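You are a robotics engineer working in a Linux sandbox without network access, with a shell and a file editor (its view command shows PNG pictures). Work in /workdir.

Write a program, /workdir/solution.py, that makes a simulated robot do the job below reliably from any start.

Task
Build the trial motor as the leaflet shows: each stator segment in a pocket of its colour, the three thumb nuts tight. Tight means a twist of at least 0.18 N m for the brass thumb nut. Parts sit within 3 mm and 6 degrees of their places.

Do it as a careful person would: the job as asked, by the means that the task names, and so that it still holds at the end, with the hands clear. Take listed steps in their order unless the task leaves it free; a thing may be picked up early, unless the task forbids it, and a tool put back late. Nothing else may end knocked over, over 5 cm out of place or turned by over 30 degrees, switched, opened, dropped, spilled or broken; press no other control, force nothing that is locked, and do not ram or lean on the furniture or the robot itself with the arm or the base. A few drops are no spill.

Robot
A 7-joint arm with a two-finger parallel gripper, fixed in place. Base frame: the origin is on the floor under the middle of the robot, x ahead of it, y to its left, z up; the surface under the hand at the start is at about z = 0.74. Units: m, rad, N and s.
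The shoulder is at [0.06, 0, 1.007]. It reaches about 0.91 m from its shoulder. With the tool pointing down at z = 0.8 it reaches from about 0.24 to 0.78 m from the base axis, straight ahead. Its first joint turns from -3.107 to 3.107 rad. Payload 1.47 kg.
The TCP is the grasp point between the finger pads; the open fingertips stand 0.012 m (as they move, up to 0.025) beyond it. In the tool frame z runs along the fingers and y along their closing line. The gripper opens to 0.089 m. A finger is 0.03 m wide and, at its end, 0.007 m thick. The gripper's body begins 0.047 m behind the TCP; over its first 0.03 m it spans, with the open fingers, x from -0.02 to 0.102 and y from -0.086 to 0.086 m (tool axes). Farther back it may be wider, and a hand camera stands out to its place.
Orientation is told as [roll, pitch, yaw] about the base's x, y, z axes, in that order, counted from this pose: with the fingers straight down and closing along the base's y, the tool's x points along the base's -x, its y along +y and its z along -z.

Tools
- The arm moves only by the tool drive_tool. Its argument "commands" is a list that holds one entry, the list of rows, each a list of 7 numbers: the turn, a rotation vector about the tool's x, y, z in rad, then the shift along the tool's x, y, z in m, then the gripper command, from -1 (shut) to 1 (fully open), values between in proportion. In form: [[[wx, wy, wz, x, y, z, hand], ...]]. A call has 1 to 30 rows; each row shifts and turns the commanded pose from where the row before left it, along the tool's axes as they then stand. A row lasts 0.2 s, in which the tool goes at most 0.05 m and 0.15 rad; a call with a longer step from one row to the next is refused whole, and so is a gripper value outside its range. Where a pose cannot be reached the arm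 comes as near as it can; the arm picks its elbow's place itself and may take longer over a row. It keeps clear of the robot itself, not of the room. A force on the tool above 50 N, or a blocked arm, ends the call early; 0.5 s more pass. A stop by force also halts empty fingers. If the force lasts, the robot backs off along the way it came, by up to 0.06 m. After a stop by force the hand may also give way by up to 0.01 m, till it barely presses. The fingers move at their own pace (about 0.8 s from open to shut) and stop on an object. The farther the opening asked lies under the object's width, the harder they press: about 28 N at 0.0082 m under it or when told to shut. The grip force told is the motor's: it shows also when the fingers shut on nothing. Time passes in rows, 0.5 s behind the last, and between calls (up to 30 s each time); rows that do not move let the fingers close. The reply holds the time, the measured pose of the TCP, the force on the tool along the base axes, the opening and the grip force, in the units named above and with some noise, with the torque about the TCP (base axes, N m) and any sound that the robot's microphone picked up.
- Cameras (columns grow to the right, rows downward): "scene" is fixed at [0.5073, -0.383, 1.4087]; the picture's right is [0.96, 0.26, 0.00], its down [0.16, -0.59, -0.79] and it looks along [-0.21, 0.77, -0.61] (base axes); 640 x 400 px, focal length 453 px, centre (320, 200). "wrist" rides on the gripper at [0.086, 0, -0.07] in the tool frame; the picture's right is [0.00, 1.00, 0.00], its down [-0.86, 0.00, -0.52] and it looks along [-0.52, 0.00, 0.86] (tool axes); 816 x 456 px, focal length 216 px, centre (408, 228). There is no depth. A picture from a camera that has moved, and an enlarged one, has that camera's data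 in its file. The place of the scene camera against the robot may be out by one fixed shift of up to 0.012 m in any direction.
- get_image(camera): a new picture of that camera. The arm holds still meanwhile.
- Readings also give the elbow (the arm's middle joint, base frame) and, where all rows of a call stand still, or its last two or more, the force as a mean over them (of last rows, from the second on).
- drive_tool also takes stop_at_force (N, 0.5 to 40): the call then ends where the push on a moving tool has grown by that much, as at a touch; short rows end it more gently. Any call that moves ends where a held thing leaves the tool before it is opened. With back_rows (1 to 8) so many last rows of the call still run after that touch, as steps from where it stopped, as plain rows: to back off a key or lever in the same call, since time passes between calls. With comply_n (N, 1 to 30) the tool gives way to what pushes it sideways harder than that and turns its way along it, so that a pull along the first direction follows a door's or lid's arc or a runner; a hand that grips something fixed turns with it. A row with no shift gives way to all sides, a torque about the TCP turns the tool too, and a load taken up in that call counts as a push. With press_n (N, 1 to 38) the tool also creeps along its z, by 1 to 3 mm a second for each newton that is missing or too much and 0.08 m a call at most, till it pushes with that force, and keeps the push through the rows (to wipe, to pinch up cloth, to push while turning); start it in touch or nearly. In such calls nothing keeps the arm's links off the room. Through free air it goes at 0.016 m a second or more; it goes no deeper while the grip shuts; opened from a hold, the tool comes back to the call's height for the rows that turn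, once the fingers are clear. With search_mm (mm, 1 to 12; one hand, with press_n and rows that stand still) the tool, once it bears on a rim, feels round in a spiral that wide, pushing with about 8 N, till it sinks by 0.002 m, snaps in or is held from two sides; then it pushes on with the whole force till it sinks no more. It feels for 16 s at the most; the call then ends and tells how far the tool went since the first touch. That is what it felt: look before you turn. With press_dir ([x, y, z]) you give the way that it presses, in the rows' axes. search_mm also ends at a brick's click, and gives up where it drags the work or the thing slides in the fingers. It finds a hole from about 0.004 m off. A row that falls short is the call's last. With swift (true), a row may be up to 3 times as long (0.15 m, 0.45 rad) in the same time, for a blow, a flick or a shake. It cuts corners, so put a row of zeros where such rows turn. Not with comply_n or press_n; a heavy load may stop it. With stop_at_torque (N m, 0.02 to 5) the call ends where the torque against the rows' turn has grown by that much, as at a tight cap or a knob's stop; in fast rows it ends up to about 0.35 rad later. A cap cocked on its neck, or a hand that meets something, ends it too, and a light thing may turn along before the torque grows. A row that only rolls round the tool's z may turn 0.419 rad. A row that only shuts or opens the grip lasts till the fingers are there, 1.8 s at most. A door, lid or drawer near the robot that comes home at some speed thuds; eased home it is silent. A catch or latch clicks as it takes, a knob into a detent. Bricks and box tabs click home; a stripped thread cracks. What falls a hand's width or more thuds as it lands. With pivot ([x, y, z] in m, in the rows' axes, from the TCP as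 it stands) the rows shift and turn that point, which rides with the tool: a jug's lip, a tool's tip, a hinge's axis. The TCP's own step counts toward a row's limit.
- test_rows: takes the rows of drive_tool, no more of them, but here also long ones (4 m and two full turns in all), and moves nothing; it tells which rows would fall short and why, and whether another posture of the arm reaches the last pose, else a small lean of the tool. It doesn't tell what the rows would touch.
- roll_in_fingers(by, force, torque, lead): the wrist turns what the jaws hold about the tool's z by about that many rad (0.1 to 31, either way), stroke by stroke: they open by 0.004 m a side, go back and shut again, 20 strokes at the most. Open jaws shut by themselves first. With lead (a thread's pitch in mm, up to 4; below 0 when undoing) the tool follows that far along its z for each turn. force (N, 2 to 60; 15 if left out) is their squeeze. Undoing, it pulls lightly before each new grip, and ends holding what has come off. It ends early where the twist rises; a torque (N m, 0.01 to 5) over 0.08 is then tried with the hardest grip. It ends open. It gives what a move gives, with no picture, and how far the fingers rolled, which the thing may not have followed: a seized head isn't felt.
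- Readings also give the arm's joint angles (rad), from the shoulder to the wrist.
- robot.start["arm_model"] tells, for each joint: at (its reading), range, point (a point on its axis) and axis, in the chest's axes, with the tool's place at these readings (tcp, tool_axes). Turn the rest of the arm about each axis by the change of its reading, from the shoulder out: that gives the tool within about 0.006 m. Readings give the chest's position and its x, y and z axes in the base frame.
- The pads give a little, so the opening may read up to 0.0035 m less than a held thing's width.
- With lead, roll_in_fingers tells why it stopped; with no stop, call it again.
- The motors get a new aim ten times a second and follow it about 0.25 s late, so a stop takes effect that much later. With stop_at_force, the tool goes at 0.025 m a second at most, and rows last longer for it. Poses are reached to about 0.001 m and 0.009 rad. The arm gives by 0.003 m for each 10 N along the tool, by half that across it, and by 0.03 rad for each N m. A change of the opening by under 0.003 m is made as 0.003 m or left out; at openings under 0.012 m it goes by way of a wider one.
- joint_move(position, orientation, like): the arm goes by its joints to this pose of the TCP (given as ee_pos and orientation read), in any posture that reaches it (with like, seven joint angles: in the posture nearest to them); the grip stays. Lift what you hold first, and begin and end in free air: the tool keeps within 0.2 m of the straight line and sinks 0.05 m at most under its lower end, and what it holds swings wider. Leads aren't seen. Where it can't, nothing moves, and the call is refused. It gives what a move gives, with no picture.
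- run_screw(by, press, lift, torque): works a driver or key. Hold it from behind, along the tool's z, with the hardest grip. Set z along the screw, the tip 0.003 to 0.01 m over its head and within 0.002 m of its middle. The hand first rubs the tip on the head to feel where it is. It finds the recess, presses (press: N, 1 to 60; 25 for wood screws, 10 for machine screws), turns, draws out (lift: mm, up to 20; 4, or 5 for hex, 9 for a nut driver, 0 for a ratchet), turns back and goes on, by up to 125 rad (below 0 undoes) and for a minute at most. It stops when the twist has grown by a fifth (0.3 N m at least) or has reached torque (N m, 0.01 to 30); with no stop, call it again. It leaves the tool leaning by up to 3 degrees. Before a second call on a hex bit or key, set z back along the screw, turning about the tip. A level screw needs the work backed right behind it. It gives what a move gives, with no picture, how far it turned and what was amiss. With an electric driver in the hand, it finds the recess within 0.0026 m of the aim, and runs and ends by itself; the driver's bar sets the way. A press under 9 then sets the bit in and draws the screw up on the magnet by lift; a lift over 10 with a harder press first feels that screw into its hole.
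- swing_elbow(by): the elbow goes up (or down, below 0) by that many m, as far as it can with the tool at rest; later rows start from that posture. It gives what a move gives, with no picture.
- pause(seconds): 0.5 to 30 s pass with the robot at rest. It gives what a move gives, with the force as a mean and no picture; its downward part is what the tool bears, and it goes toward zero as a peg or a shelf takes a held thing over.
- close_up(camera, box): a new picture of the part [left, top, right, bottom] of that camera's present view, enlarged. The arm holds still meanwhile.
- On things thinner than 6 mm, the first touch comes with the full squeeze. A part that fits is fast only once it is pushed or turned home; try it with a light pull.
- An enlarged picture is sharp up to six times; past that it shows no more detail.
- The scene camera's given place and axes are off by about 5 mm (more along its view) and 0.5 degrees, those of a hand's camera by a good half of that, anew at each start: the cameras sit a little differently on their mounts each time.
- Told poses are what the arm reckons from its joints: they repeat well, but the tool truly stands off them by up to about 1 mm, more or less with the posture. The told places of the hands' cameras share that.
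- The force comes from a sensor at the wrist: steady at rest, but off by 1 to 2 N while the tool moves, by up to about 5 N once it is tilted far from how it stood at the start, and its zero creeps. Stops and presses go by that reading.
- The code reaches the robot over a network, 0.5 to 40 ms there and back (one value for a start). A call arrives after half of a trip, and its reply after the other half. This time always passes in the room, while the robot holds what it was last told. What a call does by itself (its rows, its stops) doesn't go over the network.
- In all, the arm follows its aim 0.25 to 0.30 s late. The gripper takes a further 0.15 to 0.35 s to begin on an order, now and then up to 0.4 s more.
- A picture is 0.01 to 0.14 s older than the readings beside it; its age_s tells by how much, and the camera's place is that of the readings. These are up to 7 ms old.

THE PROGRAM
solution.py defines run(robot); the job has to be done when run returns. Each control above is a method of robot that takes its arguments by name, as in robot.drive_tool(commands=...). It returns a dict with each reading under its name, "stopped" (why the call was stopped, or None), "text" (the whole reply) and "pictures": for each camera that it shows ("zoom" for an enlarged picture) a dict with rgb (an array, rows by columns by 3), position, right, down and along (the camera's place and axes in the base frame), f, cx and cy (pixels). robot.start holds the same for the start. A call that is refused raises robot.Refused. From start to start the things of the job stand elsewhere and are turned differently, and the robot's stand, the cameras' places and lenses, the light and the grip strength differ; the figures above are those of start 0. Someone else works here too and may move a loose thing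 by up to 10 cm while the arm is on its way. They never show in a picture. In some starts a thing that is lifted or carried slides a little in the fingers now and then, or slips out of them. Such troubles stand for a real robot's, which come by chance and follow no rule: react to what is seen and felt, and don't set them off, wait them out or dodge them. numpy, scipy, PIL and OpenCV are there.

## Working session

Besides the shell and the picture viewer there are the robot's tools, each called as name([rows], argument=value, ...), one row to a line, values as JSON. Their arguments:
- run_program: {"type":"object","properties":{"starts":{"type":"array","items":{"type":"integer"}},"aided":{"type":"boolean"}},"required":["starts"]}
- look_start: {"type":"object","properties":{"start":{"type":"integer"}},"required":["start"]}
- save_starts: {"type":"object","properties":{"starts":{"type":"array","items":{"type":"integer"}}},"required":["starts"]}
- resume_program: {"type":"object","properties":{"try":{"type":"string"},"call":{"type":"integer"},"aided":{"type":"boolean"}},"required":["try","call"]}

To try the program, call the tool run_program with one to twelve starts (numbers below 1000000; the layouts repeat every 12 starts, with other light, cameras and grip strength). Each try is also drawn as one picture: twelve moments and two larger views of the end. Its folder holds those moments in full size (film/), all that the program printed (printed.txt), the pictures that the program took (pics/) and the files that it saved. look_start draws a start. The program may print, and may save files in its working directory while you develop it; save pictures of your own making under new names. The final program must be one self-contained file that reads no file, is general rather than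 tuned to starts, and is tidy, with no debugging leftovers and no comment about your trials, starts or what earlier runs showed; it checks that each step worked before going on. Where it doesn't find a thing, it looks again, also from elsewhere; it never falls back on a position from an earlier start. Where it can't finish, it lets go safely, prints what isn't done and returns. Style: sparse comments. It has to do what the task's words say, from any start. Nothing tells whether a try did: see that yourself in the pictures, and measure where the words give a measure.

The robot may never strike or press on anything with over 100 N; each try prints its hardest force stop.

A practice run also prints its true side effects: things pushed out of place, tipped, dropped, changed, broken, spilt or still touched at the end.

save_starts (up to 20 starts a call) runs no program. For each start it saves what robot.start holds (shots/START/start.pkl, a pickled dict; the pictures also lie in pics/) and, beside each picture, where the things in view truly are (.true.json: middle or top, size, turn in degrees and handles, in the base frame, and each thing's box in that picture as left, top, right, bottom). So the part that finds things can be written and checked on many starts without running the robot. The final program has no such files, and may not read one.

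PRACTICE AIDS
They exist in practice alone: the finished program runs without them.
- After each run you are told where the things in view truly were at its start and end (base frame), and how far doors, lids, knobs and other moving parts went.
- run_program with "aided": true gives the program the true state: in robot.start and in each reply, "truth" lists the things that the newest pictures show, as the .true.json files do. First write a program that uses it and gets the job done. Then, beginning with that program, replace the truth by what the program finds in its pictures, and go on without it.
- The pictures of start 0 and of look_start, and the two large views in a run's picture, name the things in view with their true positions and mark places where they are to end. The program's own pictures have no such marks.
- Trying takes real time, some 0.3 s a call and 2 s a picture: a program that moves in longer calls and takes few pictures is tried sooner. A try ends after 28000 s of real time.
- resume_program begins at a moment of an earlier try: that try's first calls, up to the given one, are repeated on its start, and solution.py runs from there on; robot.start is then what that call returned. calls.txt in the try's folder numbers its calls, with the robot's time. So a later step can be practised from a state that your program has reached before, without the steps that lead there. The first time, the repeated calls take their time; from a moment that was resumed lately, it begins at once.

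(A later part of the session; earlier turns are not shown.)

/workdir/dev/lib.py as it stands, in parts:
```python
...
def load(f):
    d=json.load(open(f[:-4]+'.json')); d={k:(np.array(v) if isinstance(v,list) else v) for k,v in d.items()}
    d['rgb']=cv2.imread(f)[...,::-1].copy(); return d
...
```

```bash
cd /workdir; cat src/a_head.py src/b_shapes.py
```

```text
"""Builds the trial motor step by step as its leaflet shows, guided by the wrist camera and by touch."""
from dataclasses import dataclass

import cv2
import numpy as np
from scipy.ndimage import gaussian_filter1d
from scipy.optimize import least_squares
from scipy.spatial.transform import Rotation

MM = 1e-3
TAU = 2 * np.pi
EX, EY, UP = np.eye(3)
FLAT = np.array([1., 1., 0.])
DOWN = np.diag([-1., 1., -1.])
TABLE_GUESS = .74
CAMERA_AT = np.array([.086, 0., -.07])


class Trouble(Exception):
    """A step did not work out."""


def rot(v):
    return Rotation.from_rotvec(np.asarray(v, float)).as_matrix()


def rotvec(R):
    return Rotation.from_matrix(R).as_rotvec()


def norm(v):
    return np.linalg.norm(v, axis=-1)


def unit(v):
    return v / np.maximum(norm(v), 1e-12)[..., None]


def wrap(a, period=TAU):
    return (a + period / 2) % period - period / 2


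def heading(a):
    return np.stack([np.cos(a), np.sin(a), np.zeros_like(a, float)], -1)


def bearing_of(v):
    return np.arctan2(v[1], v[0])


@dataclass
class Pose:
    p: np.ndarray
    R: np.ndarray

    def __matmul__(self, other):
        return Pose(self.p + self.R @ other.p, self.R @ other.R)

    def __call__(self, points):
        return np.asarray(points) @ self.R.T + self.p

    def __add__(self, shift):
        return Pose(self.p + shift, self.R)

    def inv(self):
        return Pose(-self.R.T @ self.p, self.R.T)

    @property
    def yaw(self):
        return bearing_of(self.R[:, 0])

    @property
    def tilt(self):
        return np.arccos(min(1., abs(self.R[2, 2])))


def upright(p, yaw=0.):
    return Pose(np.array(p, float), rot(yaw * UP))


# ---------------------------------------------------------------- outlines of the parts
# An outline has a row for each edge sample: point, tangent, outward direction, and the mix of
# (red, green, blue, chroma) that is higher inside than outside; all zero takes either sense.

ANY = np.zeros(4)
LIGHT = np.array([.4, .2, .4, 0.])
GREY = np.array([.9, -.6, .4, -.5])
VIVID = np.array([0., 0., 0., 1.])
BRASS = np.array([1., 0., -.8, 0.])
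PAINT = {'red': np.array([.8, -1., .2, 0.]), 'yellow': np.array([.4, .5, -.9, 0.]),
         'blue': np.array([-.5, -.4, .9, 0.])}
STUD_RADIUS = .066
POCKET_RADIUS = .0405
THIRDS = np.arange(3) * TAU / 3
LEAFLET_WIDTH, LEAFLET_LENGTH, LEAFLET_SLOPE = .42, .297, np.radians(62)


def samples(P, T, N, mix):
    return np.hstack([np.broadcast_to(x, (len(P), x.shape[-1])) for x in (P, T, N, mix)])


def line(a, b, outward, mix, step=1.6):
    a, b = np.array(a) * MM, np.array(b) * MM
    n = max(2, round(norm(b - a) / step / MM))
    return samples(a + np.outer((np.arange(n) + .7) / (n + .4), b - a), unit(b - a), np.array(outward, float), mix)


def polygon(corners, z, mix, step=1.6):
    c = np.c_[corners, np.full(len(corners), z)]
    return np.vstack([line(a, b, unit(np.cross(b - a, UP)), mix, step) for a, b in zip(c, np.roll(c, -1, 0))])


def arc(r, z, mix, n=36, about=0., half=np.pi, x=0.):
    a = about + half * ((np.arange(n) + .5) * 2 / n - 1)
    return samples((r * heading(a) + [x, 0, z]) * MM, heading(a + TAU / 4), heading(a), mix)


def flanks(r, z0, z1, eye, mix, step=1.6):
    off = np.arccos(min(1., r * MM / max(norm(eye[:2]), 1e-6)))
    out = [heading(bearing_of(eye) + s * off) for s in (-1, 1)]
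    return [line(r * d + z0 * UP, r * d + z1 * UP, d, mix, step) for d in out] if off > .9 else []


def turned(rows, a):
    out = rows.copy()
    out[:, :9] = (rows[:, :9].reshape(-1, 3) @ rot(a * UP).T).reshape(-1, 9)
    return out


def unhidden(rows, eye, r, top):
    """Drops the samples that lie behind a cylinder round the part's axis."""
    P = rows[:, :3]
    d = (eye - P) * (np.maximum(top * MM - P[:, 2], 0) / np.maximum(eye[2] - P[:, 2], 1e-6))[:, None]
    t = np.clip(-(P * d * FLAT).sum(1) / np.maximum((d * d * FLAT).sum(1), 1e-12), 0, 1)
    return rows[(norm((P + t[:, None] * d) * FLAT) > r * MM) | (P[:, 2] >= top * MM)]


def half_width(y):
    return 13.25 + .364 * y


def segment_outline(colour):
    mix = PAINT[colour]
    caps = [[(-half_width(a), a), (half_width(a), a), (half_width(b), b), (-half_width(b), b)]
            for a, b in ((5.2, 15), (-15, -10.5))]
    tops = [polygon(c, 44, mix) for c in caps]

    def outline(eye):
        rows = list(tops)
        for s in (-1, 1):
            if (eye - [s * .01325, 0, 0]) @ [s * .94, -.342, 0] > .3 * norm(eye - .04 * UP):
                for a, b in ((7, 15), (-15, -12.2)):
                    for z, m in ((36, mix), (0, ANY)):
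                        rows.append(line([s * half_width(a), a, z], [s * half_width(b), b, z], -UP, m))
                for y, out in ((6.7, 1), (-12, -1)):
                    rows.append(line([s * half_width(y), y, 2], [s * half_width(y), y, 35], out * EY, mix, 4))
        return np.vstack(rows)
    return outline


def bearing_outline(eye):
    return np.vstack([arc(13.1, 16, -LIGHT, 48), arc(8.8, 16, LIGHT, 28),
                      arc(15.8, 15.8, GREY, 20, bearing_of(-eye), 1.5)])


def spacer_outline(eye):
    near, steep = bearing_of(eye), norm(eye[:2]) < .012
    rows = [arc(7.4, 15.6, LIGHT, 22, near + np.pi, 1.5), arc(3.6, 14.7, -LIGHT, 8, near + np.pi, 1.2),
            arc(7.45, 15.6 if steep else .4, LIGHT, 22, near, 1.4)]
    return np.vstack(rows + flanks(7.5, 1, 15, eye, LIGHT, 2.5))


def nut_outline(eye):
    near = bearing_of(eye)
    return np.vstack([arc(13.1, 14.6, BRASS, 30, near + np.pi, 1.6), arc(12.6, 15, BRASS, 22, near, 1.4),
                      arc(3.3, 14.8, -BRASS, 14)])


def rotor_outline(eye):
    disc = unhidden(arc(22.8, 46, BRASS, 64), eye, 7, 118)
    over = min(110., 46 + 15 * max(eye[2] - .046, .01) / max(norm(eye[:2]), .01))
    return np.vstack([disc, arc(5.8, 117.3, ANY, 10, bearing_of(-eye), 1.5)]
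                     + flanks(6, 47, over, eye, -BRASS, max(2., (over - 46) / 8)))


def lying_rotor_outline(eye):
    rows = flanks(24, 17, 45, eye, ANY, 3) + flanks(6, 56, 116, eye, ANY, 4) + flanks(6, 1, 9, eye, ANY, 3)
    rows += [arc(r, z, ANY, n, bearing_of(eye), 1.3) for r, z, n in ((24, 16, 14), (24, 46, 14), (6, 118, 5))]
    return np.vstack(rows)


def ring_outline(eye):
    third = [arc(r, 12, s * BRASS, 6, 0, .85) for r, s in ((34, -1), (37, 1), (40, -1), (43, 1), (46, -1), (49, 1))]
    third += [turned(arc(3.2, 17, np.array([0., 1., -.3, 0.]), 6, x=41.5), TAU / 6),
              arc(8.5, 4, np.array([0., -1., 0., 0.]), 16, 0, 2., 66), arc(3.6, 4, ANY, 8, x=66)]
    return unhidden(np.vstack([turned(np.vstack(third), a) for a in THIRDS]), eye, 52, 12)


def shield_outline(eye):
    arm = np.vstack([arc(9.7, 7, GREY, 14, 0, 2., 66), arc(3.5, 7, -LIGHT, 10, x=66)]
                    + [line([28, 8 * s, 6], [56, 8 * s, 6], s * EY, GREY, 5) for s in (-1, 1)])
    rows = unhidden(np.vstack([turned(arm, a) for a in THIRDS]), eye, 21, 18)
    return np.vstack([rows, arc(20.8, 17.6, GREY, 14, bearing_of(-eye), 1.3),
                      arc(16.4, 17, -LIGHT, 16, bearing_of(-eye), 1.3)])


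def stand_outline(eye):
    return np.vstack([arc(20, 36, LIGHT, 30, bearing_of(-eye), 1.6), arc(6.6, 35, -LIGHT, 12, bearing_of(-eye), 1.4)])


RIM_MARKS = np.vstack([turned(polygon([(57.6, -10), (62.6, -10), (62.6, 10), (57.6, 10)], 44, VIVID, 4), k * TAU / 9)
                       for k in range(9)])
FLOOR_MARKS = np.vstack([turned(polygon([(36, -7), (50, -7), (50, 7), (36, 7)], 28.3, VIVID, 5), k * TAU / 9)
                         for k in range(9)])


def housing_outline(eye):
    P = FLOOR_MARKS[:, :3]
    at_rim = P + (eye - P) * (.044 - P[:, 2:]) / (eye[2] - P[:, 2:])
    clear = (norm(at_rim[:, :2]) < .055) & (norm((at_rim - P)[:, :2]) < .009)
    return np.vstack([RIM_MARKS, FLOOR_MARKS[clear], arc(63.7, 43.7, LIGHT, 40, bearing_of(-eye), 1.4)])


def leaflet_outline(eye):
    w, up = LEAFLET_WIDTH / MM / 2, LEAFLET_LENGTH / MM * np.array([0, np.cos(LEAFLET_SLOPE), np.sin(LEAFLET_SLOPE)])
    return np.vstack([line(-w * EX, w * EX, -EY, GREY, 12)]
                     + [line(s * w * EX, s * w * EX + .4 * up, s * EX, GREY, 12) for s in (-1, 1)])
```

```bash
cd /workdir; cat src/c_view.py; cat dev/arm1.py dev/e4.py dev/lib.py dev/t1.py
```

```text
# ---------------------------------------------------------------- pictures

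class View:
    """A picture with its camera, corrected for the mount's error and the colour cast."""

    def __init__(self, pic, mount=np.zeros(6), gain=1., screens=()):
        rgb = pic['rgb'].astype(np.float32) * np.float32(gain)
        self.img = np.dstack([rgb, np.ptp(rgb, axis=2)])
        self.size = np.array(rgb.shape[1::-1])
        self.f, self.c = pic['f'], np.array([pic['cx'], pic['cy']]) - .5
        u, _, v = np.linalg.svd(np.array([pic['right'], pic['down'], pic['along']]).T)
        self.told = Pose(np.array(pic['position'], float), u @ v)
        self.screens = screens
        self.remount(mount)

    def remount(self, mount):
        self.cam = self.told @ Pose(mount[:3], rot(mount[3:6]))
        self.eye = self.cam.p

    def project(self, P):
        q = (P - self.eye) @ self.cam.R
        return self.f * q[..., :2] / np.maximum(q[..., 2:], 1e-3) + self.c

    def at_height(self, uv, z):
        uv = np.asarray(uv, float)
        d = np.concatenate([(uv - self.c) / self.f, np.ones(uv.shape[:-1] + (1,))], -1) @ self.cam.R.T
        return self.eye + d * (z - self.eye[2]) / np.minimum(d[..., 2:], -.05)

    def pixel(self, P):
        return max((P - self.eye) @ self.cam.R[:, 2], .02) / self.f

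    def colours(self, uv, img=None):
        m = uv.reshape(-1, uv.shape[-2], 2).astype(np.float32)
        out = cv2.remap(self.img if img is None else img, m, None, cv2.INTER_LINEAR, borderMode=cv2.BORDER_REPLICATE)
        return out.reshape(*uv.shape[:-1], -1)

    def shows(self, P, margin=3):
        """Which points lie in the picture and not behind the hand."""
        uv = self.project(P)
        ok = ((uv > margin) & (uv < self.size - 1 - margin)).all(-1)
        for frame, lo, hi in self.screens:
            e = frame(self.eye)
            d = frame(P) - e + 1e-12
            a, b = (lo - e) / d, (hi - e) / d
            enter, leave = np.minimum(a, b).max(-1), np.maximum(a, b).min(-1)
            ok &= (enter > leave) | (enter > 1) | (leave < 0)
        return ok

    def place(self, outline, pose):
        rows = outline(pose.inv()(self.eye))
        P = pose(rows[:, :3])
        uv = self.project(P)
        t = unit(self.project(P + 1e-4 * rows[:, 3:6] @ pose.R.T) - uv)
        n = t[:, ::-1] * [1, -1]
        n *= np.sign(((self.project(P + 1e-4 * rows[:, 6:9] @ pose.R.T) - uv) * n).sum(1) + 1e-12)[:, None]
        return rows, P, uv, n

    def search(self, outline, poses, span, step):
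        """Coarse match: slides each pose over a square of the table plane and gives the best."""
        g = np.arange(-span, span + step / 2, step)
        shifts = np.stack(np.meshgrid(g, g, [0.]), -1).reshape(-1, 3)
        gap = max(1.2, .8 * step / self.pixel(poses[0].p))
        img = cv2.GaussianBlur(self.img, (0, 0), gap / 2) if gap > 2 else self.img
        best = (-1., poses[0])
        for pose in poses:
            rows, P, uv, n = self.place(outline, pose)
            keep = np.flatnonzero(self.shows(P))[::1 + len(P) // 130]
            if len(keep) < 8:
                continue
            at, mix = self.project(P[keep] + shifts[:, None]), rows[keep, 9:]
            d = self.colours(at - gap * n[keep], img) - self.colours(at + gap * n[keep], img)
            score = np.tanh(contrast(d, mix) / 30).sum(1) / max(len(keep), .6 * min(len(P), 130))
            if score.max() > best[0]:
                best = (score.max(), pose + shifts[score.argmax()])
        return best

    def edges(self, outline, pose, reach):
        """Finds the picture's edge across each visible sample."""
        rows, P, uv, n = self.place(outline, pose)
        total, keep = len(P), self.shows(P)
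        rows, uv, n = rows[keep], uv[keep], n[keep]
        if len(uv) < 8:
            return None
        reach = max(1.5, reach / self.pixel(pose.p))
        s = np.arange(-np.ceil(reach) - 3, np.ceil(reach) + 3.1, .5)
        across = uv[:, None] + s[:, None] * n[:, None]
        profile = sum(self.colours(across + k * (n[:, ::-1] * [1, -1])[:, None]) for k in (-1.2, 0, 1.2)) / 3
        drop = -6 * gaussian_filter1d(profile, 1.8, axis=1, order=1, mode='nearest')
        force = contrast(drop.transpose(1, 0, 2), rows[:, 9:]).T
        peak = (force >= np.roll(force, 1, 1)) & (force > np.roll(force, -1, 1)) & (force > 7) & (abs(s) <= reach)
        i = (peak * np.sqrt(abs(force)) * np.exp(-(s / reach) ** 2)).argmax(1).clip(1, len(s) - 2)
        k = np.arange(len(i))
        a, b, c = force[k, i - 1], force[k, i], force[k, i + 1]
        offset = s[i] + .25 * np.clip((a - c) / np.minimum(a - 2 * b + c, -1e-6), -2, 2)
        ok = peak[k, i]
        return rows[ok, :3], (uv + offset[:, None] * n)[ok], n[ok], max(len(uv), .45 * total)


def contrast(d, mix):
    signed = (d * mix).sum(-1)
    return signed if mix.any(1).all() else np.where(mix.any(1), signed, .6 * norm(d[..., :3]))


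def refine(views, outline, pose, slack, reaches=(2.5, 1.2, .7), frame=np.eye(3)):
    """Fits a pose to the edges; slack is how far it may stray along and about the axes of frame."""
    start, x, slack, score = pose, np.zeros(6), np.array(slack, float), 0.
    for reach in reaches:
        found = [(v, e) for v in views for e in [v.edges(outline, pose, reach * MM)] if e and len(e[0]) > 5]
        if not found:
            return 0., pose
        for _ in range(4):
            H, g, hits = np.eye(6), -x, 0
            for view, (P, uv, n, _) in found:
                W = pose(P)
                q = (W - view.eye) @ view.cam.R
                miss = ((uv - view.project(W)) * n).sum(1)
                grad = np.c_[n, -(n * q[:, :2]).sum(1) / q[:, 2]] * (view.f / q[:, 2:]) @ view.cam.R.T
                J = np.hstack([grad @ frame, np.cross(W - pose.p, grad) @ frame]) * slack
                fine = max(.7, .25 * MM / view.pixel(pose.p))
                scale = max(.6 * fine, reach * MM / view.pixel(pose.p) / 3.5)
                w = 1 / (1 + (miss / scale) ** 2) ** 2 / fine ** 2
                H, g = H + J.T @ (J * w[:, None]), g + J.T @ (w * miss)
                hits += (abs(miss) < 1.3 * fine).sum()
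            x = x + np.linalg.solve(H, g)
            pose = Pose(start.p + frame @ (x * slack)[:3], rot(frame @ (x * slack)[3:]) @ start.R)
        score = hits / sum(e[3] for _, e in found)
    return score, pose


def classify(img):
    r, g, b, chroma = np.moveaxis(img, -1, 0)
    top = np.maximum(np.maximum(r, g), b)
    green = (g > 1.18 * r) & (g > 1.08 * b)
    warm = (r > 60) & (r > .98 * g) & (g - b > .15 * r)
    return {'table': green,
            'red': (r > 60) & (g < .52 * r) & (abs(g - b) < .15 * r),
            'blue': (b > 60) & (b > 1.45 * r) & (b > 1.2 * g),
            'yellow': warm & (g > .58 * r) & (g - b > .26 * r),
            'copper': warm & (g < .62 * r),
            'pale': ~green & (chroma < .24 * top) & (top > 105),
            'neutral': ~green & (chroma < .24 * top + 6)}


def blobs(view, mask, z):
    """Gives the middle, the deepest point and the length of each patch, taken to lie at height z."""
    out = []
    for contour in cv2.findContours(mask.astype(np.uint8), cv2.RETR_LIST, cv2.CHAIN_APPROX_NONE)[0]:
        if len(contour) < 10 or cv2.contourArea(contour, True) > -12:
            continue
        P = view.at_height(contour[:, 0], z)
        (x, y), r = cv2.minEnclosingCircle(P[:, :2].astype(np.float32) * 1000)
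        corner = contour[:, 0].min(0) - 1
        filled = np.zeros((np.ptp(contour[:, 0], axis=0) + 3)[::-1], np.uint8)
        cv2.drawContours(filled, [contour - corner], 0, 1, -1)
        deepest = cv2.minMaxLoc(cv2.distanceTransform(filled, cv2.DIST_L2, 5))[3] + corner
        out.append((np.array([x * MM, y * MM, z]), view.at_height(deepest, z), 2 * r * MM))
    return out


@dataclass
class Kind:
    """How a sort of part looks and how much room it takes."""
    name: str
    outline: object
    masks: tuple
    face: float
    lengths: tuple
    span: float
    turns: np.ndarray
    radius: float
    height: float
    good: float = .62


ROUND = np.zeros(1)
KINDS = {k.name: k for k in [
    Kind('housing', housing_outline, ('pale',), .044, (.09, .2), .012, np.radians(np.arange(0, 40, 4)), .066, .108, .5),
    Kind('ring', ring_outline, ('copper',), .012, (.06, .11), .004, np.radians(np.arange(0, 120, 3)), .052, .017, .5),
    Kind('shield', shield_outline, ('pale',), .016, (.07, .18), .008, np.radians(np.arange(0, 120, 3)), .021, .018, .5),
    Kind('stand', stand_outline, ('pale',), .036, (.035, .08), .014, ROUND, .02, .036),
    Kind('rotor', rotor_outline, ('yellow',), .046, (.034, .07), .01, ROUND, .024, .118, .55),
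    *[Kind(c, segment_outline(c), (c,), .044, (.024, .075), .018, np.radians(np.arange(0, 360, 10)), .02, .044, .55)
      for c in PAINT],
    Kind('bearing', bearing_outline, ('pale', 'neutral'), .016, (.014, .045), .006, ROUND, .016, .016),
    Kind('nut', nut_outline, ('yellow',), .015, (.02, .045), .008, ROUND, .013, .015),
    Kind('spacer', spacer_outline, ('pale',), .012, (.011, .04), .006, ROUND, .0075, .016)]}
ON_TABLE = (.004, .004, .0003, .001, .001, .2)


@dataclass(eq=False)
class Part:
    kind: Kind
    pose: Pose
    score: float = 1.
    slant: float = 0.


def match(view, kind, p, span):
    step = max(1.5 * MM, span / 8)
    rough, pose = view.search(kind.outline, [upright(p, a) for a in kind.turns], span, step)
    if rough < .2:
        return Part(kind, pose, 0.)
    score, pose = refine([view], kind.outline, pose, ON_TABLE)
    return Part(kind, pose, score, norm(unit(pose.p - view.eye)[:2]))


def detect(view, table, names, near=None, within=np.inf):
    """Finds the upright parts of the named kinds in one picture."""
    masks, found = classify(view.img), []
    for kind in (KINDS[n] for n in names):
        tried = []
        for mask in kind.masks:
            for middle, deepest, length in blobs(view, masks[mask], table + kind.face):
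                p = (deepest if kind.name in ('housing', 'shield') else middle) * FLAT + table * UP
                if not kind.lengths[0] < length < kind.lengths[1] or any(norm(p - t) < kind.span / 2 for t in tried):
                    continue
                if near is None or norm((p - near)[:2]) < within:
                    tried.append(p)
                    found.append(match(view, kind, p, kind.span))
    return [f for f in found if f.score > f.kind.good]


import time
import numpy as np
import cv2
from scipy.spatial.transform import Rotation as Rot
DOWN = np.diag([-1., 1., -1.])
UP = np.array([0., 0., 1.])
CAM_AT = np.array([.086, 0., -.07])
CAM_AXES = np.array([[0, 1, 0], [-.856, 0, -.517], [-.517, 0, .856]]).T
def rot(v): return Rot.from_rotvec(np.asarray(v, float)).as_matrix()
def rotvec(R): return Rot.from_matrix(R).as_rotvec()
def wrap(a, period=2*np.pi): return (a+period/2) % period-period/2
def heading(a): return np.array([np.cos(a), np.sin(a), 0.])
def hand(yaw, lean=0., toward=0.):
    return rot(-lean*heading(toward+np.pi/2))@rot(yaw*UP)@DOWN
class Arm:
    def __init__(s, robot):
        s.robot = robot; s.g = 1.
        m = robot.start['arm_model']
        s.chest = np.array(robot.start['chest position'])
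        s.at = np.array(m['at']); s.lim = np.array(m['range'])
        s.pts = np.array(m['point'])+s.chest; s.axs = np.array(m['axis']); s.axs /= np.linalg.norm(s.axs, axis=1)[:, None]
        s.p0 = np.array(m['tcp'])+s.chest; s.R0 = np.array(m['tool_axes']).T
        s.shoulder = s.pts[1]
        s.read(robot.start); s.sync()
    def read(s, d):
        s.d = d; s.p = np.array(d['ee_pos'], float)
        s.R = Rot.from_euler('xyz', d['orientation']).as_matrix()@DOWN
        s.q = np.array(d['joint angles']); s.width = d['gripper_width']; s.force = np.array(d['wrist_force'])
        return d
    def sync(s): s.cp, s.cR = s.p.copy(), s.R.copy()
    def fk(s, q):
        R, t = np.eye(3), np.zeros(3); A = []; P = []
        for a, c, dq in zip(s.axs, s.pts, q-s.at):
            A.append(R@a); P.append(R@c+t); Q = rot(a*dq); t = t+R@(c-Q@c); R = R@Q
        p = R@s.p0+t; A = np.array(A)
        return p, R@s.R0, np.vstack([np.cross(A, p-np.array(P)).T, A.T])
    def ik(s, p, R):
        d = p-s.shoulder; az = np.arctan2(d[1], d[0])
        x = R[:, 0]; q7 = wrap(az-np.arctan2(x[1], x[0]))
        q = np.array([az, .5, 0, 1.5, 0, 1., q7])
        for i in range(80):
            pc, Rc, J = s.fk(q); e = np.r_[p-pc, .3*rotvec(R@Rc.T)]; J[3:] *= .3; J[:, 2] = 0
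            if np.linalg.norm(e) < 1e-4: break
            dq = J.T@np.linalg.solve(J@J.T+1e-5*np.eye(6), e); q = q+dq*min(1, .3/abs(dq).max()); q[6] = wrap(q[6])
        return q, np.linalg.norm(e)
    def jump(s, p, R):
        p = np.array(p, float); q, e = s.ik(p, R); t = time.time(); t0 = s.d['t']
        s.read(s.robot.joint_move(position=p.tolist(), orientation=Rot.from_matrix(R@DOWN).as_euler('xyz').tolist(), like=q.tolist()))
        s.cp, s.cR = p.copy(), R.copy()
        if 0: print('jump', np.round(q, 2), round(e, 4), np.round(s.q, 2), np.round((s.p-p)*1e3, 1), np.round(rotvec(s.R@R.T)*1e3), '%.1f %.1f' % (time.time()-t, s.d['t']-t0))
    def move(s, p=None, R=None, step=.04, turn=.12, v=False, **k):
        p = s.cp if p is None else np.array(p, float); R = s.cR if R is None else R
        w = rotvec(s.cR.T@R); dp = p-s.cp
        n = int(max(1, np.ceil(np.linalg.norm(dp)/step), np.ceil(np.linalg.norm(w)/turn)))
        rows = [np.r_[w/n, (s.cR@rot(w*i/n)).T@dp/n, s.g].tolist() for i in range(n)]
        for i in range(0, n, 30):
            d = s.read(s.robot.drive_tool(commands=[rows[i:i+30]], **k))
            if d['stopped']: break
        s.cp, s.cR = p.copy(), R.copy()
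        if v: print('move', np.round(s.p*1e3,1), np.round((s.p-p)*1e3, 1), np.round(rotvec(s.R@R.T)*1e3), d['stopped'], s.force, s.width)
        if d['stopped'] or 'press_n' in k: s.sync()
        return d['stopped']
    def grip(s, w):
        s.g = float(np.clip(2*w/.089-1, -1, 1)); s.read(s.robot.drive_tool(commands=[[[0]*6+[s.g]]])); return s.width
    def zoom(s, P, z=6):
        q = (s.R@CAM_AXES).T@(np.array(P)-s.p-s.R@CAM_AT); u = 408+215.6*q[0]/q[2]; v = 228+215.6*q[1]/q[2]
        w, h = 408/z, 228/z; u = np.clip(u, w, 816-w); v = np.clip(v, h, 456-h)
        return s.robot.close_up(camera='wrist', box=[int(u-w), int(v-h), int(u+w), int(v+h)])['pictures']['zoom']
    def szoom(s, P, z=6):
        c = s.robot.start['pictures']['scene']; q = np.array([c['right'], c['down'], c['along']])@(np.array(P)-c['position'])
        u = 320+c['f']*q[0]/q[2]; v = 200+c['f']*q[1]/q[2]; w, h = 320/z, 200/z; u = np.clip(u, w, 640-w); v = np.clip(v, h, 400-h)
        return s.robot.close_up(camera='scene', box=[int(u-w), int(v-h), int(u+w), int(v+h)])['pictures']['zoom']
    def view(s, P, yaw, h, back=0., z=3, lean=0):
        R = hand(yaw, lean, yaw); C = np.array(P)+h*UP-back*heading(yaw); p = C-R@CAM_AT
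        if s.p[2] < .92: s.move([*s.cp[:2], .93])
        s.jump([*p[:2], max(p[2], .93)], R)
        if p[2] < .93: s.move(p)
        return s.zoom(P, z)
def run(robot):
    a=Arm(robot)
    H=np.array([t for t in robot.start['truth'] if 'housing' in t['name']][0]['centre']); H[2]=.78
    az0=np.arctan2(H[1],H[0]-.06)
    def still(): a.read(robot.drive_tool(commands=[[[0]*6+[a.g]]]))
    for k in range(-3,4):
        az=az0+k*.38
        a.jump(a.shoulder*[1,1,0]+.55*heading(az)+1.05*UP,hand(az+np.pi/2)); still()
        robot.close_up(camera='wrist',box=[190,16,626,260])
    for rel,back,lean,h in ((.6,.04,0,.2),(2.,.16,.35,.18),(np.pi,.04,0,.2),(4.3,-.02,-.35,.2),(5.6,.04,0,.2)):
        yaw=az0+rel; R=hand(yaw,lean,yaw); p=H+h*UP-back*heading(yaw)-R@CAM_AT
        a.jump(p,R); still(); a.zoom(H,1.7)
import glob, json, pickle, sys, time
SRC=''.join(open(f).read() for f in sorted(glob.glob('/workdir/src/[a-y]_*.py')))
open('/tmp/alllib.py','w').write(SRC)
exec(compile(SRC,'/tmp/alllib.py','exec'))
np.set_printoptions(suppress=True,precision=2,linewidth=170)
def load(f):
    d=json.load(open(f[:-4]+'.json')); d={k:(np.array(v) if isinstance(v,list) else v) for k,v in d.items()}
    d['rgb']=cv2.imread(f)[...,::-1].copy(); return d
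def overlay(view,items,scale=1,label=True):
    im=cv2.resize(np.clip(view.img[...,2::-1],0,255).astype(np.uint8),None,fx=scale,fy=scale,interpolation=cv2.INTER_CUBIC)
    for it in items:
        outline,pose,text=(it.kind.outline,it.pose,'%s %.2f'%(it.kind.name,it.score)) if isinstance(it,Part) else it
        rows,P,uv,n=view.place(outline,pose)
        for u,s in zip((uv+.5)*scale-.5,view.shows(P)):
            if abs(u).max()<9999: cv2.circle(im,(int(round(u[0])),int(round(u[1]))),0 if scale<2 else 1,(255,255,0) if s else (255,0,255),-1)
        u=view.project(pose.p)*scale
        if label and abs(u).max()<9999: cv2.putText(im,text,(int(u[0])-20,int(u[1])+25),0,.42,(255,255,255),1)
    return im
from mont import mont
def truth(s): return json.load(open(f'/workdir/shots/{s%12}/pics/000_scene.true.json'))['things']
from lib import *
ims=[]
for s in map(int,sys.argv[1:]):
    fs=sorted(glob.glob(f'../runs/007_start{s}/pics/*zoom.png'))[:7]
    v=View(load(fs[3])); m=classify(v.img)['table']; med=np.median(v.img[m][:,:3],0); gain=np.array([75,135,95])/med
    out=[];t=time.time()
    for f in fs:
        v=View(load(f),gain=gain); parts=detect(v,.74,KINDS,np.array([.06,0,0]),.95)
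        out+=parts
        if parts: ims.append(overlay(v,parts))
    print(s,med,'%.1fs'%(time.time()-t),' '.join('%s%d'%(p.kind.name[:3],p.score*100) for p in sorted(out,key=lambda p:p.kind.name)))
mont(ims[:6],'../v/a.png',2)
```

View /workdir/start0/pics/000_scene.png

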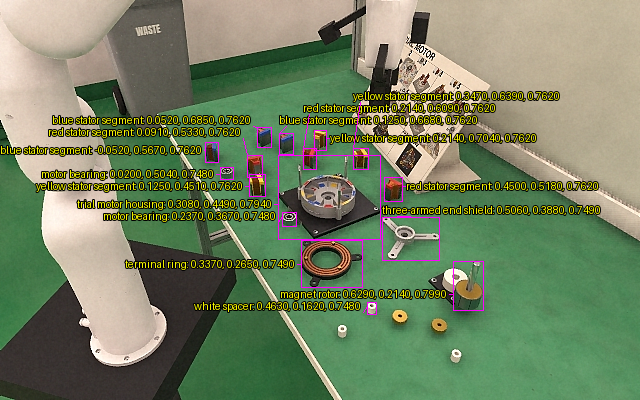

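```bash
cd /workdir; python3 - <<'E'
import json
for s in (0,5):
    t=json.load(open(f'shots/{s}/pics/000_scene.true.json'))
    print(t.keys())
    for x in t['things']: print(json.dumps(x))
E
ls runs; ls runs/007_start13 runs/007_start13/pics | head -60
```

```text
dict_keys(['time_s', 'things'])
{"name": "trial motor housing", "centre": [0.308, 0.449, 0.794], "size": [0.18, 0.18, 0.108], "yaw": -45.0, "tilt": 0, "foot_top_z": [0.74, 0.848], "box": [278, 155, 380, 239]}
{"name": "red stator segment", "centre": [0.45, 0.518, 0.762], "size": [0.037, 0.03, 0.044], "yaw": -33.0, "tilt": 0, "foot_top_z": [0.74, 0.784], "box": [384, 177, 402, 201]}
{"name": "yellow stator segment", "centre": [0.125, 0.451, 0.762], "size": [0.037, 0.03, 0.044], "yaw": -56.0, "tilt": 0, "foot_top_z": [0.74, 0.784], "box": [249, 174, 265, 196]}
{"name": "blue stator segment", "centre": [0.125, 0.668, 0.762], "size": [0.037, 0.03, 0.044], "yaw": -125.0, "tilt": 0, "foot_top_z": [0.74, 0.784], "box": [279, 133, 293, 154]}
{"name": "red stator segment", "centre": [0.214, 0.609, 0.762], "size": [0.037, 0.03, 0.044], "yaw": -87.0, "tilt": 0, "foot_top_z": [0.74, 0.784], "box": [303, 148, 316, 169]}
{"name": "yellow stator segment", "centre": [0.214, 0.704, 0.762], "size": [0.037, 0.03, 0.044], "yaw": -6.0, "tilt": 0, "foot_top_z": [0.74, 0.784], "box": [314, 130, 326, 150]}
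{"name": "blue stator segment", "centre": [-0.052, 0.567, 0.762], "size": [0.037, 0.03, 0.044], "yaw": -65.0, "tilt": 0, "foot_top_z": [0.74, 0.784], "box": [205, 142, 218, 162]}
{"name": "red stator segment", "centre": [0.091, 0.533, 0.762], "size": [0.037, 0.03, 0.044], "yaw": 35.0, "tilt": 0, "foot_top_z": [0.74, 0.784], "box": [247, 155, 262, 177]}
{"name": "yellow stator segment", "centre": [0.347, 0.639, 0.762], "size": [0.037, 0.03, 0.044], "yaw": -59.0, "tilt": 0, "foot_top_z": [0.74, 0.784], "box": [353, 148, 368, 169]}
{"name": "blue stator segment", "centre": [0.052, 0.685, 0.762], "size": [0.037, 0.03, 0.044], "yaw": -120.0, "tilt": 0, "foot_top_z": [0.74, 0.784], "box": [257, 127, 271, 147]}
{"name": "motor bearing", "centre": [0.02, 0.504, 0.748], "size": [0.032, 0.032, 0.016], "yaw": 162.0, "tilt": 0, "foot_top_z": [0.74, 0.756], "box": [220, 167, 233, 179]}
{"name": "motor bearing", "centre": [0.237, 0.367, 0.748], "size": [0.032, 0.032, 0.016], "yaw": 118.0, "tilt": 0, "foot_top_z": [0.74, 0.756], "box": [282, 212, 296, 226]}
{"name": "magnet rotor", "centre": [0.629, 0.214, 0.799], "size": [0.048, 0.048, 0.118], "yaw": 55.0, "tilt": 0, "foot_top_z": [0.74, 0.858], "box": [453, 261, 483, 310]}
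{"name": "terminal ring", "centre": [0.337, 0.265, 0.749], "size": [0.128, 0.132, 0.017], "yaw": 153.0, "tilt": 0, "foot_top_z": [0.74, 0.757], "box": [301, 240, 362, 287]}
{"name": "three-armed end shield", "centre": [0.506, 0.388, 0.749], "size": [0.129, 0.134, 0.018], "yaw": 25.0, "tilt": 0, "foot_top_z": [0.74, 0.758], "box": [382, 217, 439, 260]}
{"name": "white spacer", "centre": [0.463, 0.162, 0.748], "size": [0.015, 0.015, 0.016], "yaw": 165.0, "tilt": 0, "foot_top_z": [0.74, 0.756], "box": [367, 302, 376, 314]}
dict_keys(['time_s', 'things'])
{"name": "trial motor housing", "centre": [0.449, 0.449, 0.794], "size": [0.18, 0.18, 0.108], "yaw": -45.0, "tilt": 0, "foot_top_z": [0.74, 0.848], "box": [244, 166, 340, 260]}
{"name": "red stator segment", "centre": [0.292, 0.51, 0.762], "size": [0.037, 0.03, 0.044], "yaw": 128.0, "tilt": 0, "foot_top_z": [0.74, 0.784], "box": [241, 256, 258, 274]}
{"name": "yellow stator segment", "centre": [0.173, 0.702, 0.762], "size": [0.037, 0.03, 0.044], "yaw": 10.0, "tilt": 0, "foot_top_z": [0.74, 0.784], "box": [143, 280, 164, 297]}
{"name": "blue stator segment", "centre": [0.401, 0.794, 0.762], "size": [0.037, 0.03, 0.044], "yaw": 98.0, "tilt": 0, "foot_top_z": [0.74, 0.784], "box": [142, 182, 163, 199]}
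{"name": "red stator segment", "centre": [0.106, 0.622, 0.762], "size": [0.037, 0.03, 0.044], "yaw": 162.0, "tilt": 0, "foot_top_z": [0.74, 0.784], "box": [166, 321, 188, 339]}
{"name": "yellow stator segment", "centre": [0.337, 0.619, 0.762], "size": [0.037, 0.03, 0.044], "yaw": 100.0, "tilt": 0, "foot_top_z": [0.74, 0.784], "box": [201, 226, 219, 242]}
{"name": "blue stator segment", "centre": [0.476, 0.64, 0.762], "size": [0.037, 0.03, 0.044], "yaw": -105.0, "tilt": 0, "foot_top_z": [0.74, 0.784], "box": [215, 169, 233, 188]}
{"name": "red stator segment", "centre": [0.35, 0.386, 0.762], "size": [0.037, 0.03, 0.044], "yaw": 20.0, "tilt": 0, "foot_top_z": [0.74, 0.784], "box": [297, 248, 310, 265]}
{"name": "yellow stator segment", "centre": [0.324, 0.722, 0.762], "size": [0.037, 0.03, 0.044], "yaw": 125.0, "tilt": 0, "foot_top_z": [0.74, 0.784], "box": [161, 219, 181, 237]}
{"name": "blue stator segment", "centre": [0.126, 0.536, 0.762], "size": [0.037, 0.03, 0.044], "yaw": -103.0, "tilt": 0, "foot_top_z": [0.74, 0.784], "box": [205, 320, 225, 337]}
{"name": "motor bearing", "centre": [0.253, 0.399, 0.748], "size": [0.032, 0.032, 0.016], "yaw": 95.0, "tilt": 0, "foot_top_z": [0.74, 0.756], "box": [280, 287, 294, 301]}
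{"name": "motor bearing", "centre": [0.361, 0.291, 0.748], "size": [0.032, 0.032, 0.016], "yaw": -135.0, "tilt": 0, "foot_top_z": [0.74, 0.756], "box": [336, 257, 349, 270]}
{"name": "magnet rotor", "centre": [0.853, 0.196, 0.764], "size": [0.048, 0.048, 0.118], "yaw": -125.0, "tilt": 90, "foot_top_z": [0.73, 0.797], "box": [410, 81, 445, 111]}
{"name": "terminal ring", "centre": [0.555, 0.22, 0.749], "size": [0.128, 0.132, 0.017], "yaw": 35.0, "tilt": 0, "foot_top_z": [0.74, 0.757], "box": [370, 173, 423, 222]}
{"name": "three-armed end shield", "centre": [0.708, 0.354, 0.749], "size": [0.129, 0.134, 0.018], "yaw": 36.0, "tilt": 0, "foot_top_z": [0.74, 0.758], "box": [336, 107, 387, 153]}
{"name": "white spacer", "centre": [0.651, 0.143, 0.748], "size": [0.015, 0.015, 0.016], "yaw": -12.0, "tilt": 0, "foot_top_z": [0.74, 0.756], "box": [425, 168, 432, 175]}
002_start10
003_start10
004_start10
005_start0
007_start13
007_start14
007_start16
007_start17
007_start18
007_start19
007_start20
007_start21
runs/007_start13:
calls.txt
film
film.png
pics
printed.txt
solution.py

runs/007_start13/pics:
000_scene.json
000_scene.png
000_wrist.json
000_wrist.png
004_zoom.json
004_zoom.png
007_zoom.json
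007_zoom.png
011_zoom.json
011_zoom.png
014_zoom.json
014_zoom.png
018_zoom.json
018_zoom.png
021_zoom.json
021_zoom.png
025_zoom.json
025_zoom.png
028_zoom.json
028_zoom.png
032_zoom.json
032_zoom.png
035_zoom.json
035_zoom.png
039_zoom.json
039_zoom.png
042_zoom.json
042_zoom.png
```

```bash
cd /workdir; ls runs/005_start0/pics/*.png | wc -l; python3 dev/mont.py v/a.png 2 800 runs/007_start13/pics/028_zoom.png runs/007_start13/pics/032_zoom.png runs/007_start13/pics/011_zoom.png runs/007_start13/pics/018_zoom.png; cat dev/mont.py
```

```text
24
import sys,cv2,numpy as np
def mont(files,out,cols=2,w=None):
    ims=[cv2.imread(f) if isinstance(f,str) else f for f in files]
    if w: ims=[cv2.resize(i,(w,int(i.shape[0]*w/i.shape[1])),interpolation=cv2.INTER_AREA) for i in ims]
    H=max(i.shape[0] for i in ims);W=max(i.shape[1] for i in ims)
    rows=(len(ims)+cols-1)//cols
    M=np.zeros((rows*H,cols*W,3),np.uint8)
    for k,i in enumerate(ims):
        M[k//cols*H:k//cols*H+i.shape[0],k%cols*W:k%cols*W+i.shape[1]]=i
        if isinstance(files[k],str): cv2.putText(M,files[k].split('/')[-1][:-4],(k%cols*W+3,k//cols*H+14),0,.45,(255,255,255),1)
    cv2.imwrite(out,M)
if __name__=='__main__':
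    mont(sys.argv[4:],sys.argv[1],int(sys.argv[2]),int(sys.argv[3]) or None)
```

View /workdir/v/a.png

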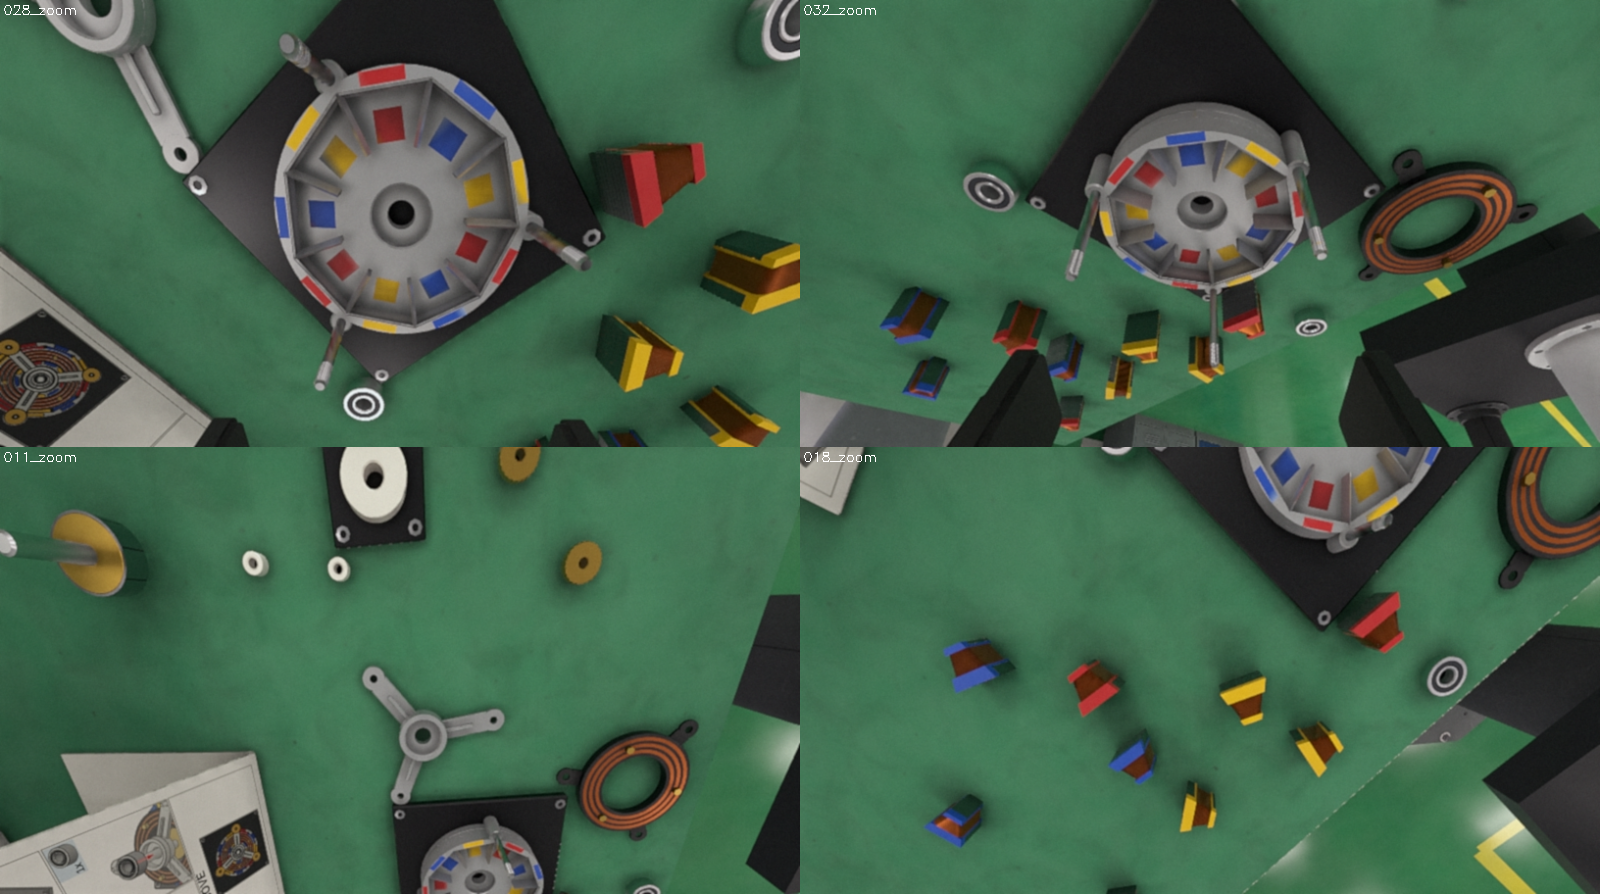

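```bash
cd /workdir; python3 - <<'E'
import pickle,numpy as np
np.set_printoptions(suppress=True,precision=4)
s=pickle.load(open('shots/0/start.pkl','rb'))
m=s['arm_model']
for k,v in m.items(): print(k,np.array(v) if not isinstance(v,str) else v)
E
sed -n 1,14p runs/007_start13/calls.txt | cut -c1-260; cat dev/reach.py
```

```text
at [ 0.6534  0.0283  0.0335  1.5893 -0.0009  1.5238 -2.4541]
range [[-3.0543  3.0543]
 [-2.0246  2.0595]
 [-3.0543  3.0543]
 [-0.0524  3.1591]
 [-3.0543  3.0543]
 [-1.6581  3.1067]
 [-3.0543  3.0543]]
point [[0.06   0.     0.    ]
 [0.06   0.     0.    ]
 [0.0666 0.005  0.2929]
 [0.1071 0.0383 0.2914]
 [0.3745 0.2575 0.3529]
 [0.3745 0.2575 0.3529]
 [0.4333 0.3058 0.2559]]
axis [[ 0.      0.      1.    ]
 [-0.6079  0.794   0.    ]
 [ 0.0224  0.0171  0.9996]
 [-0.6342  0.7731  0.0009]
 [ 0.7723  0.6336 -0.0466]
 [-0.6343  0.7731  0.    ]
 [ 0.0002  0.0002 -1.    ]]
slides [False False False False False False False]
tcp [0.4333 0.3058 0.1061]
tool_axes [[-1.      0.0005 -0.0002]
 [ 0.0005  1.      0.0002]
 [ 0.0002  0.0002 -1.    ]]
1 5.2 s joint_move
2 6.0 s drive_tool
3 6.0 s close_up
4 7.2 s joint_move
5 7.9 s drive_tool
6 7.9 s close_up
7 9.9 s joint_move
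8 11.4 s drive_tool
9 11.4 s close_up
10 13.4 s joint_move
11 14.9 s drive_tool
12 14.9 s close_up
13 16.2 s joint_move
14 17.0 s drive_tool
from vis0 import *
import pickle
for s in range(12):
    d=pickle.load(open(f'../shots/{s}/start.pkl','rb'))
    t=json.load(open(f'../shots/{s}/pics/000_scene.true.json'))['things']
    out=[]
    for x in t:
        r=np.hypot(x['centre'][0]-.06,x['centre'][1]); az=np.degrees(np.arctan2(x['centre'][1],x['centre'][0]-.06))
        if r>.69 or r<.33 or 'hous' in x['name']: out.append('%s %.3f'%(x['name'][:7],r)+(' rel%d'%(((x['yaw']+90-az)+90)%180-90) if 'segm' in x['name'] else ''))
    c=Cam(d['pictures']['scene']); hsv=cv2.cvtColor(c.rgb,cv2.COLOR_RGB2HSV)
    ex=[]
    for nm,m in (('nut',(hsv[...,0]>12)&(hsv[...,0]<28)&(hsv[...,1]>120)),('sp',(hsv[...,1]<60)&(hsv[...,2]>130))):
        n,l,st,ce=cv2.connectedComponentsWithStats(m.astype(np.uint8))
        for i in range(1,n):
            P=c.hit(ce[i],.752); k=np.linalg.norm(P-c.C)/c.f; w=max(st[i,2:4])*k; r=np.hypot(P[0]-.06,P[1])
            if (.018<w<.036 if nm=='nut' else .01<w<.028) and st[i,4]>.55*st[i,2]*st[i,3] and min(st[i,2:4])>.6*max(st[i,2:4]) and .68<r<.95 and min(np.hypot(P[0]-x['centre'][0],P[1]-x['centre'][1]) for x in t if 'spacer' not in x['name'])>.04: ex.append('%s %.3f'%(nm,r))
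    print(s,out,ex)
```

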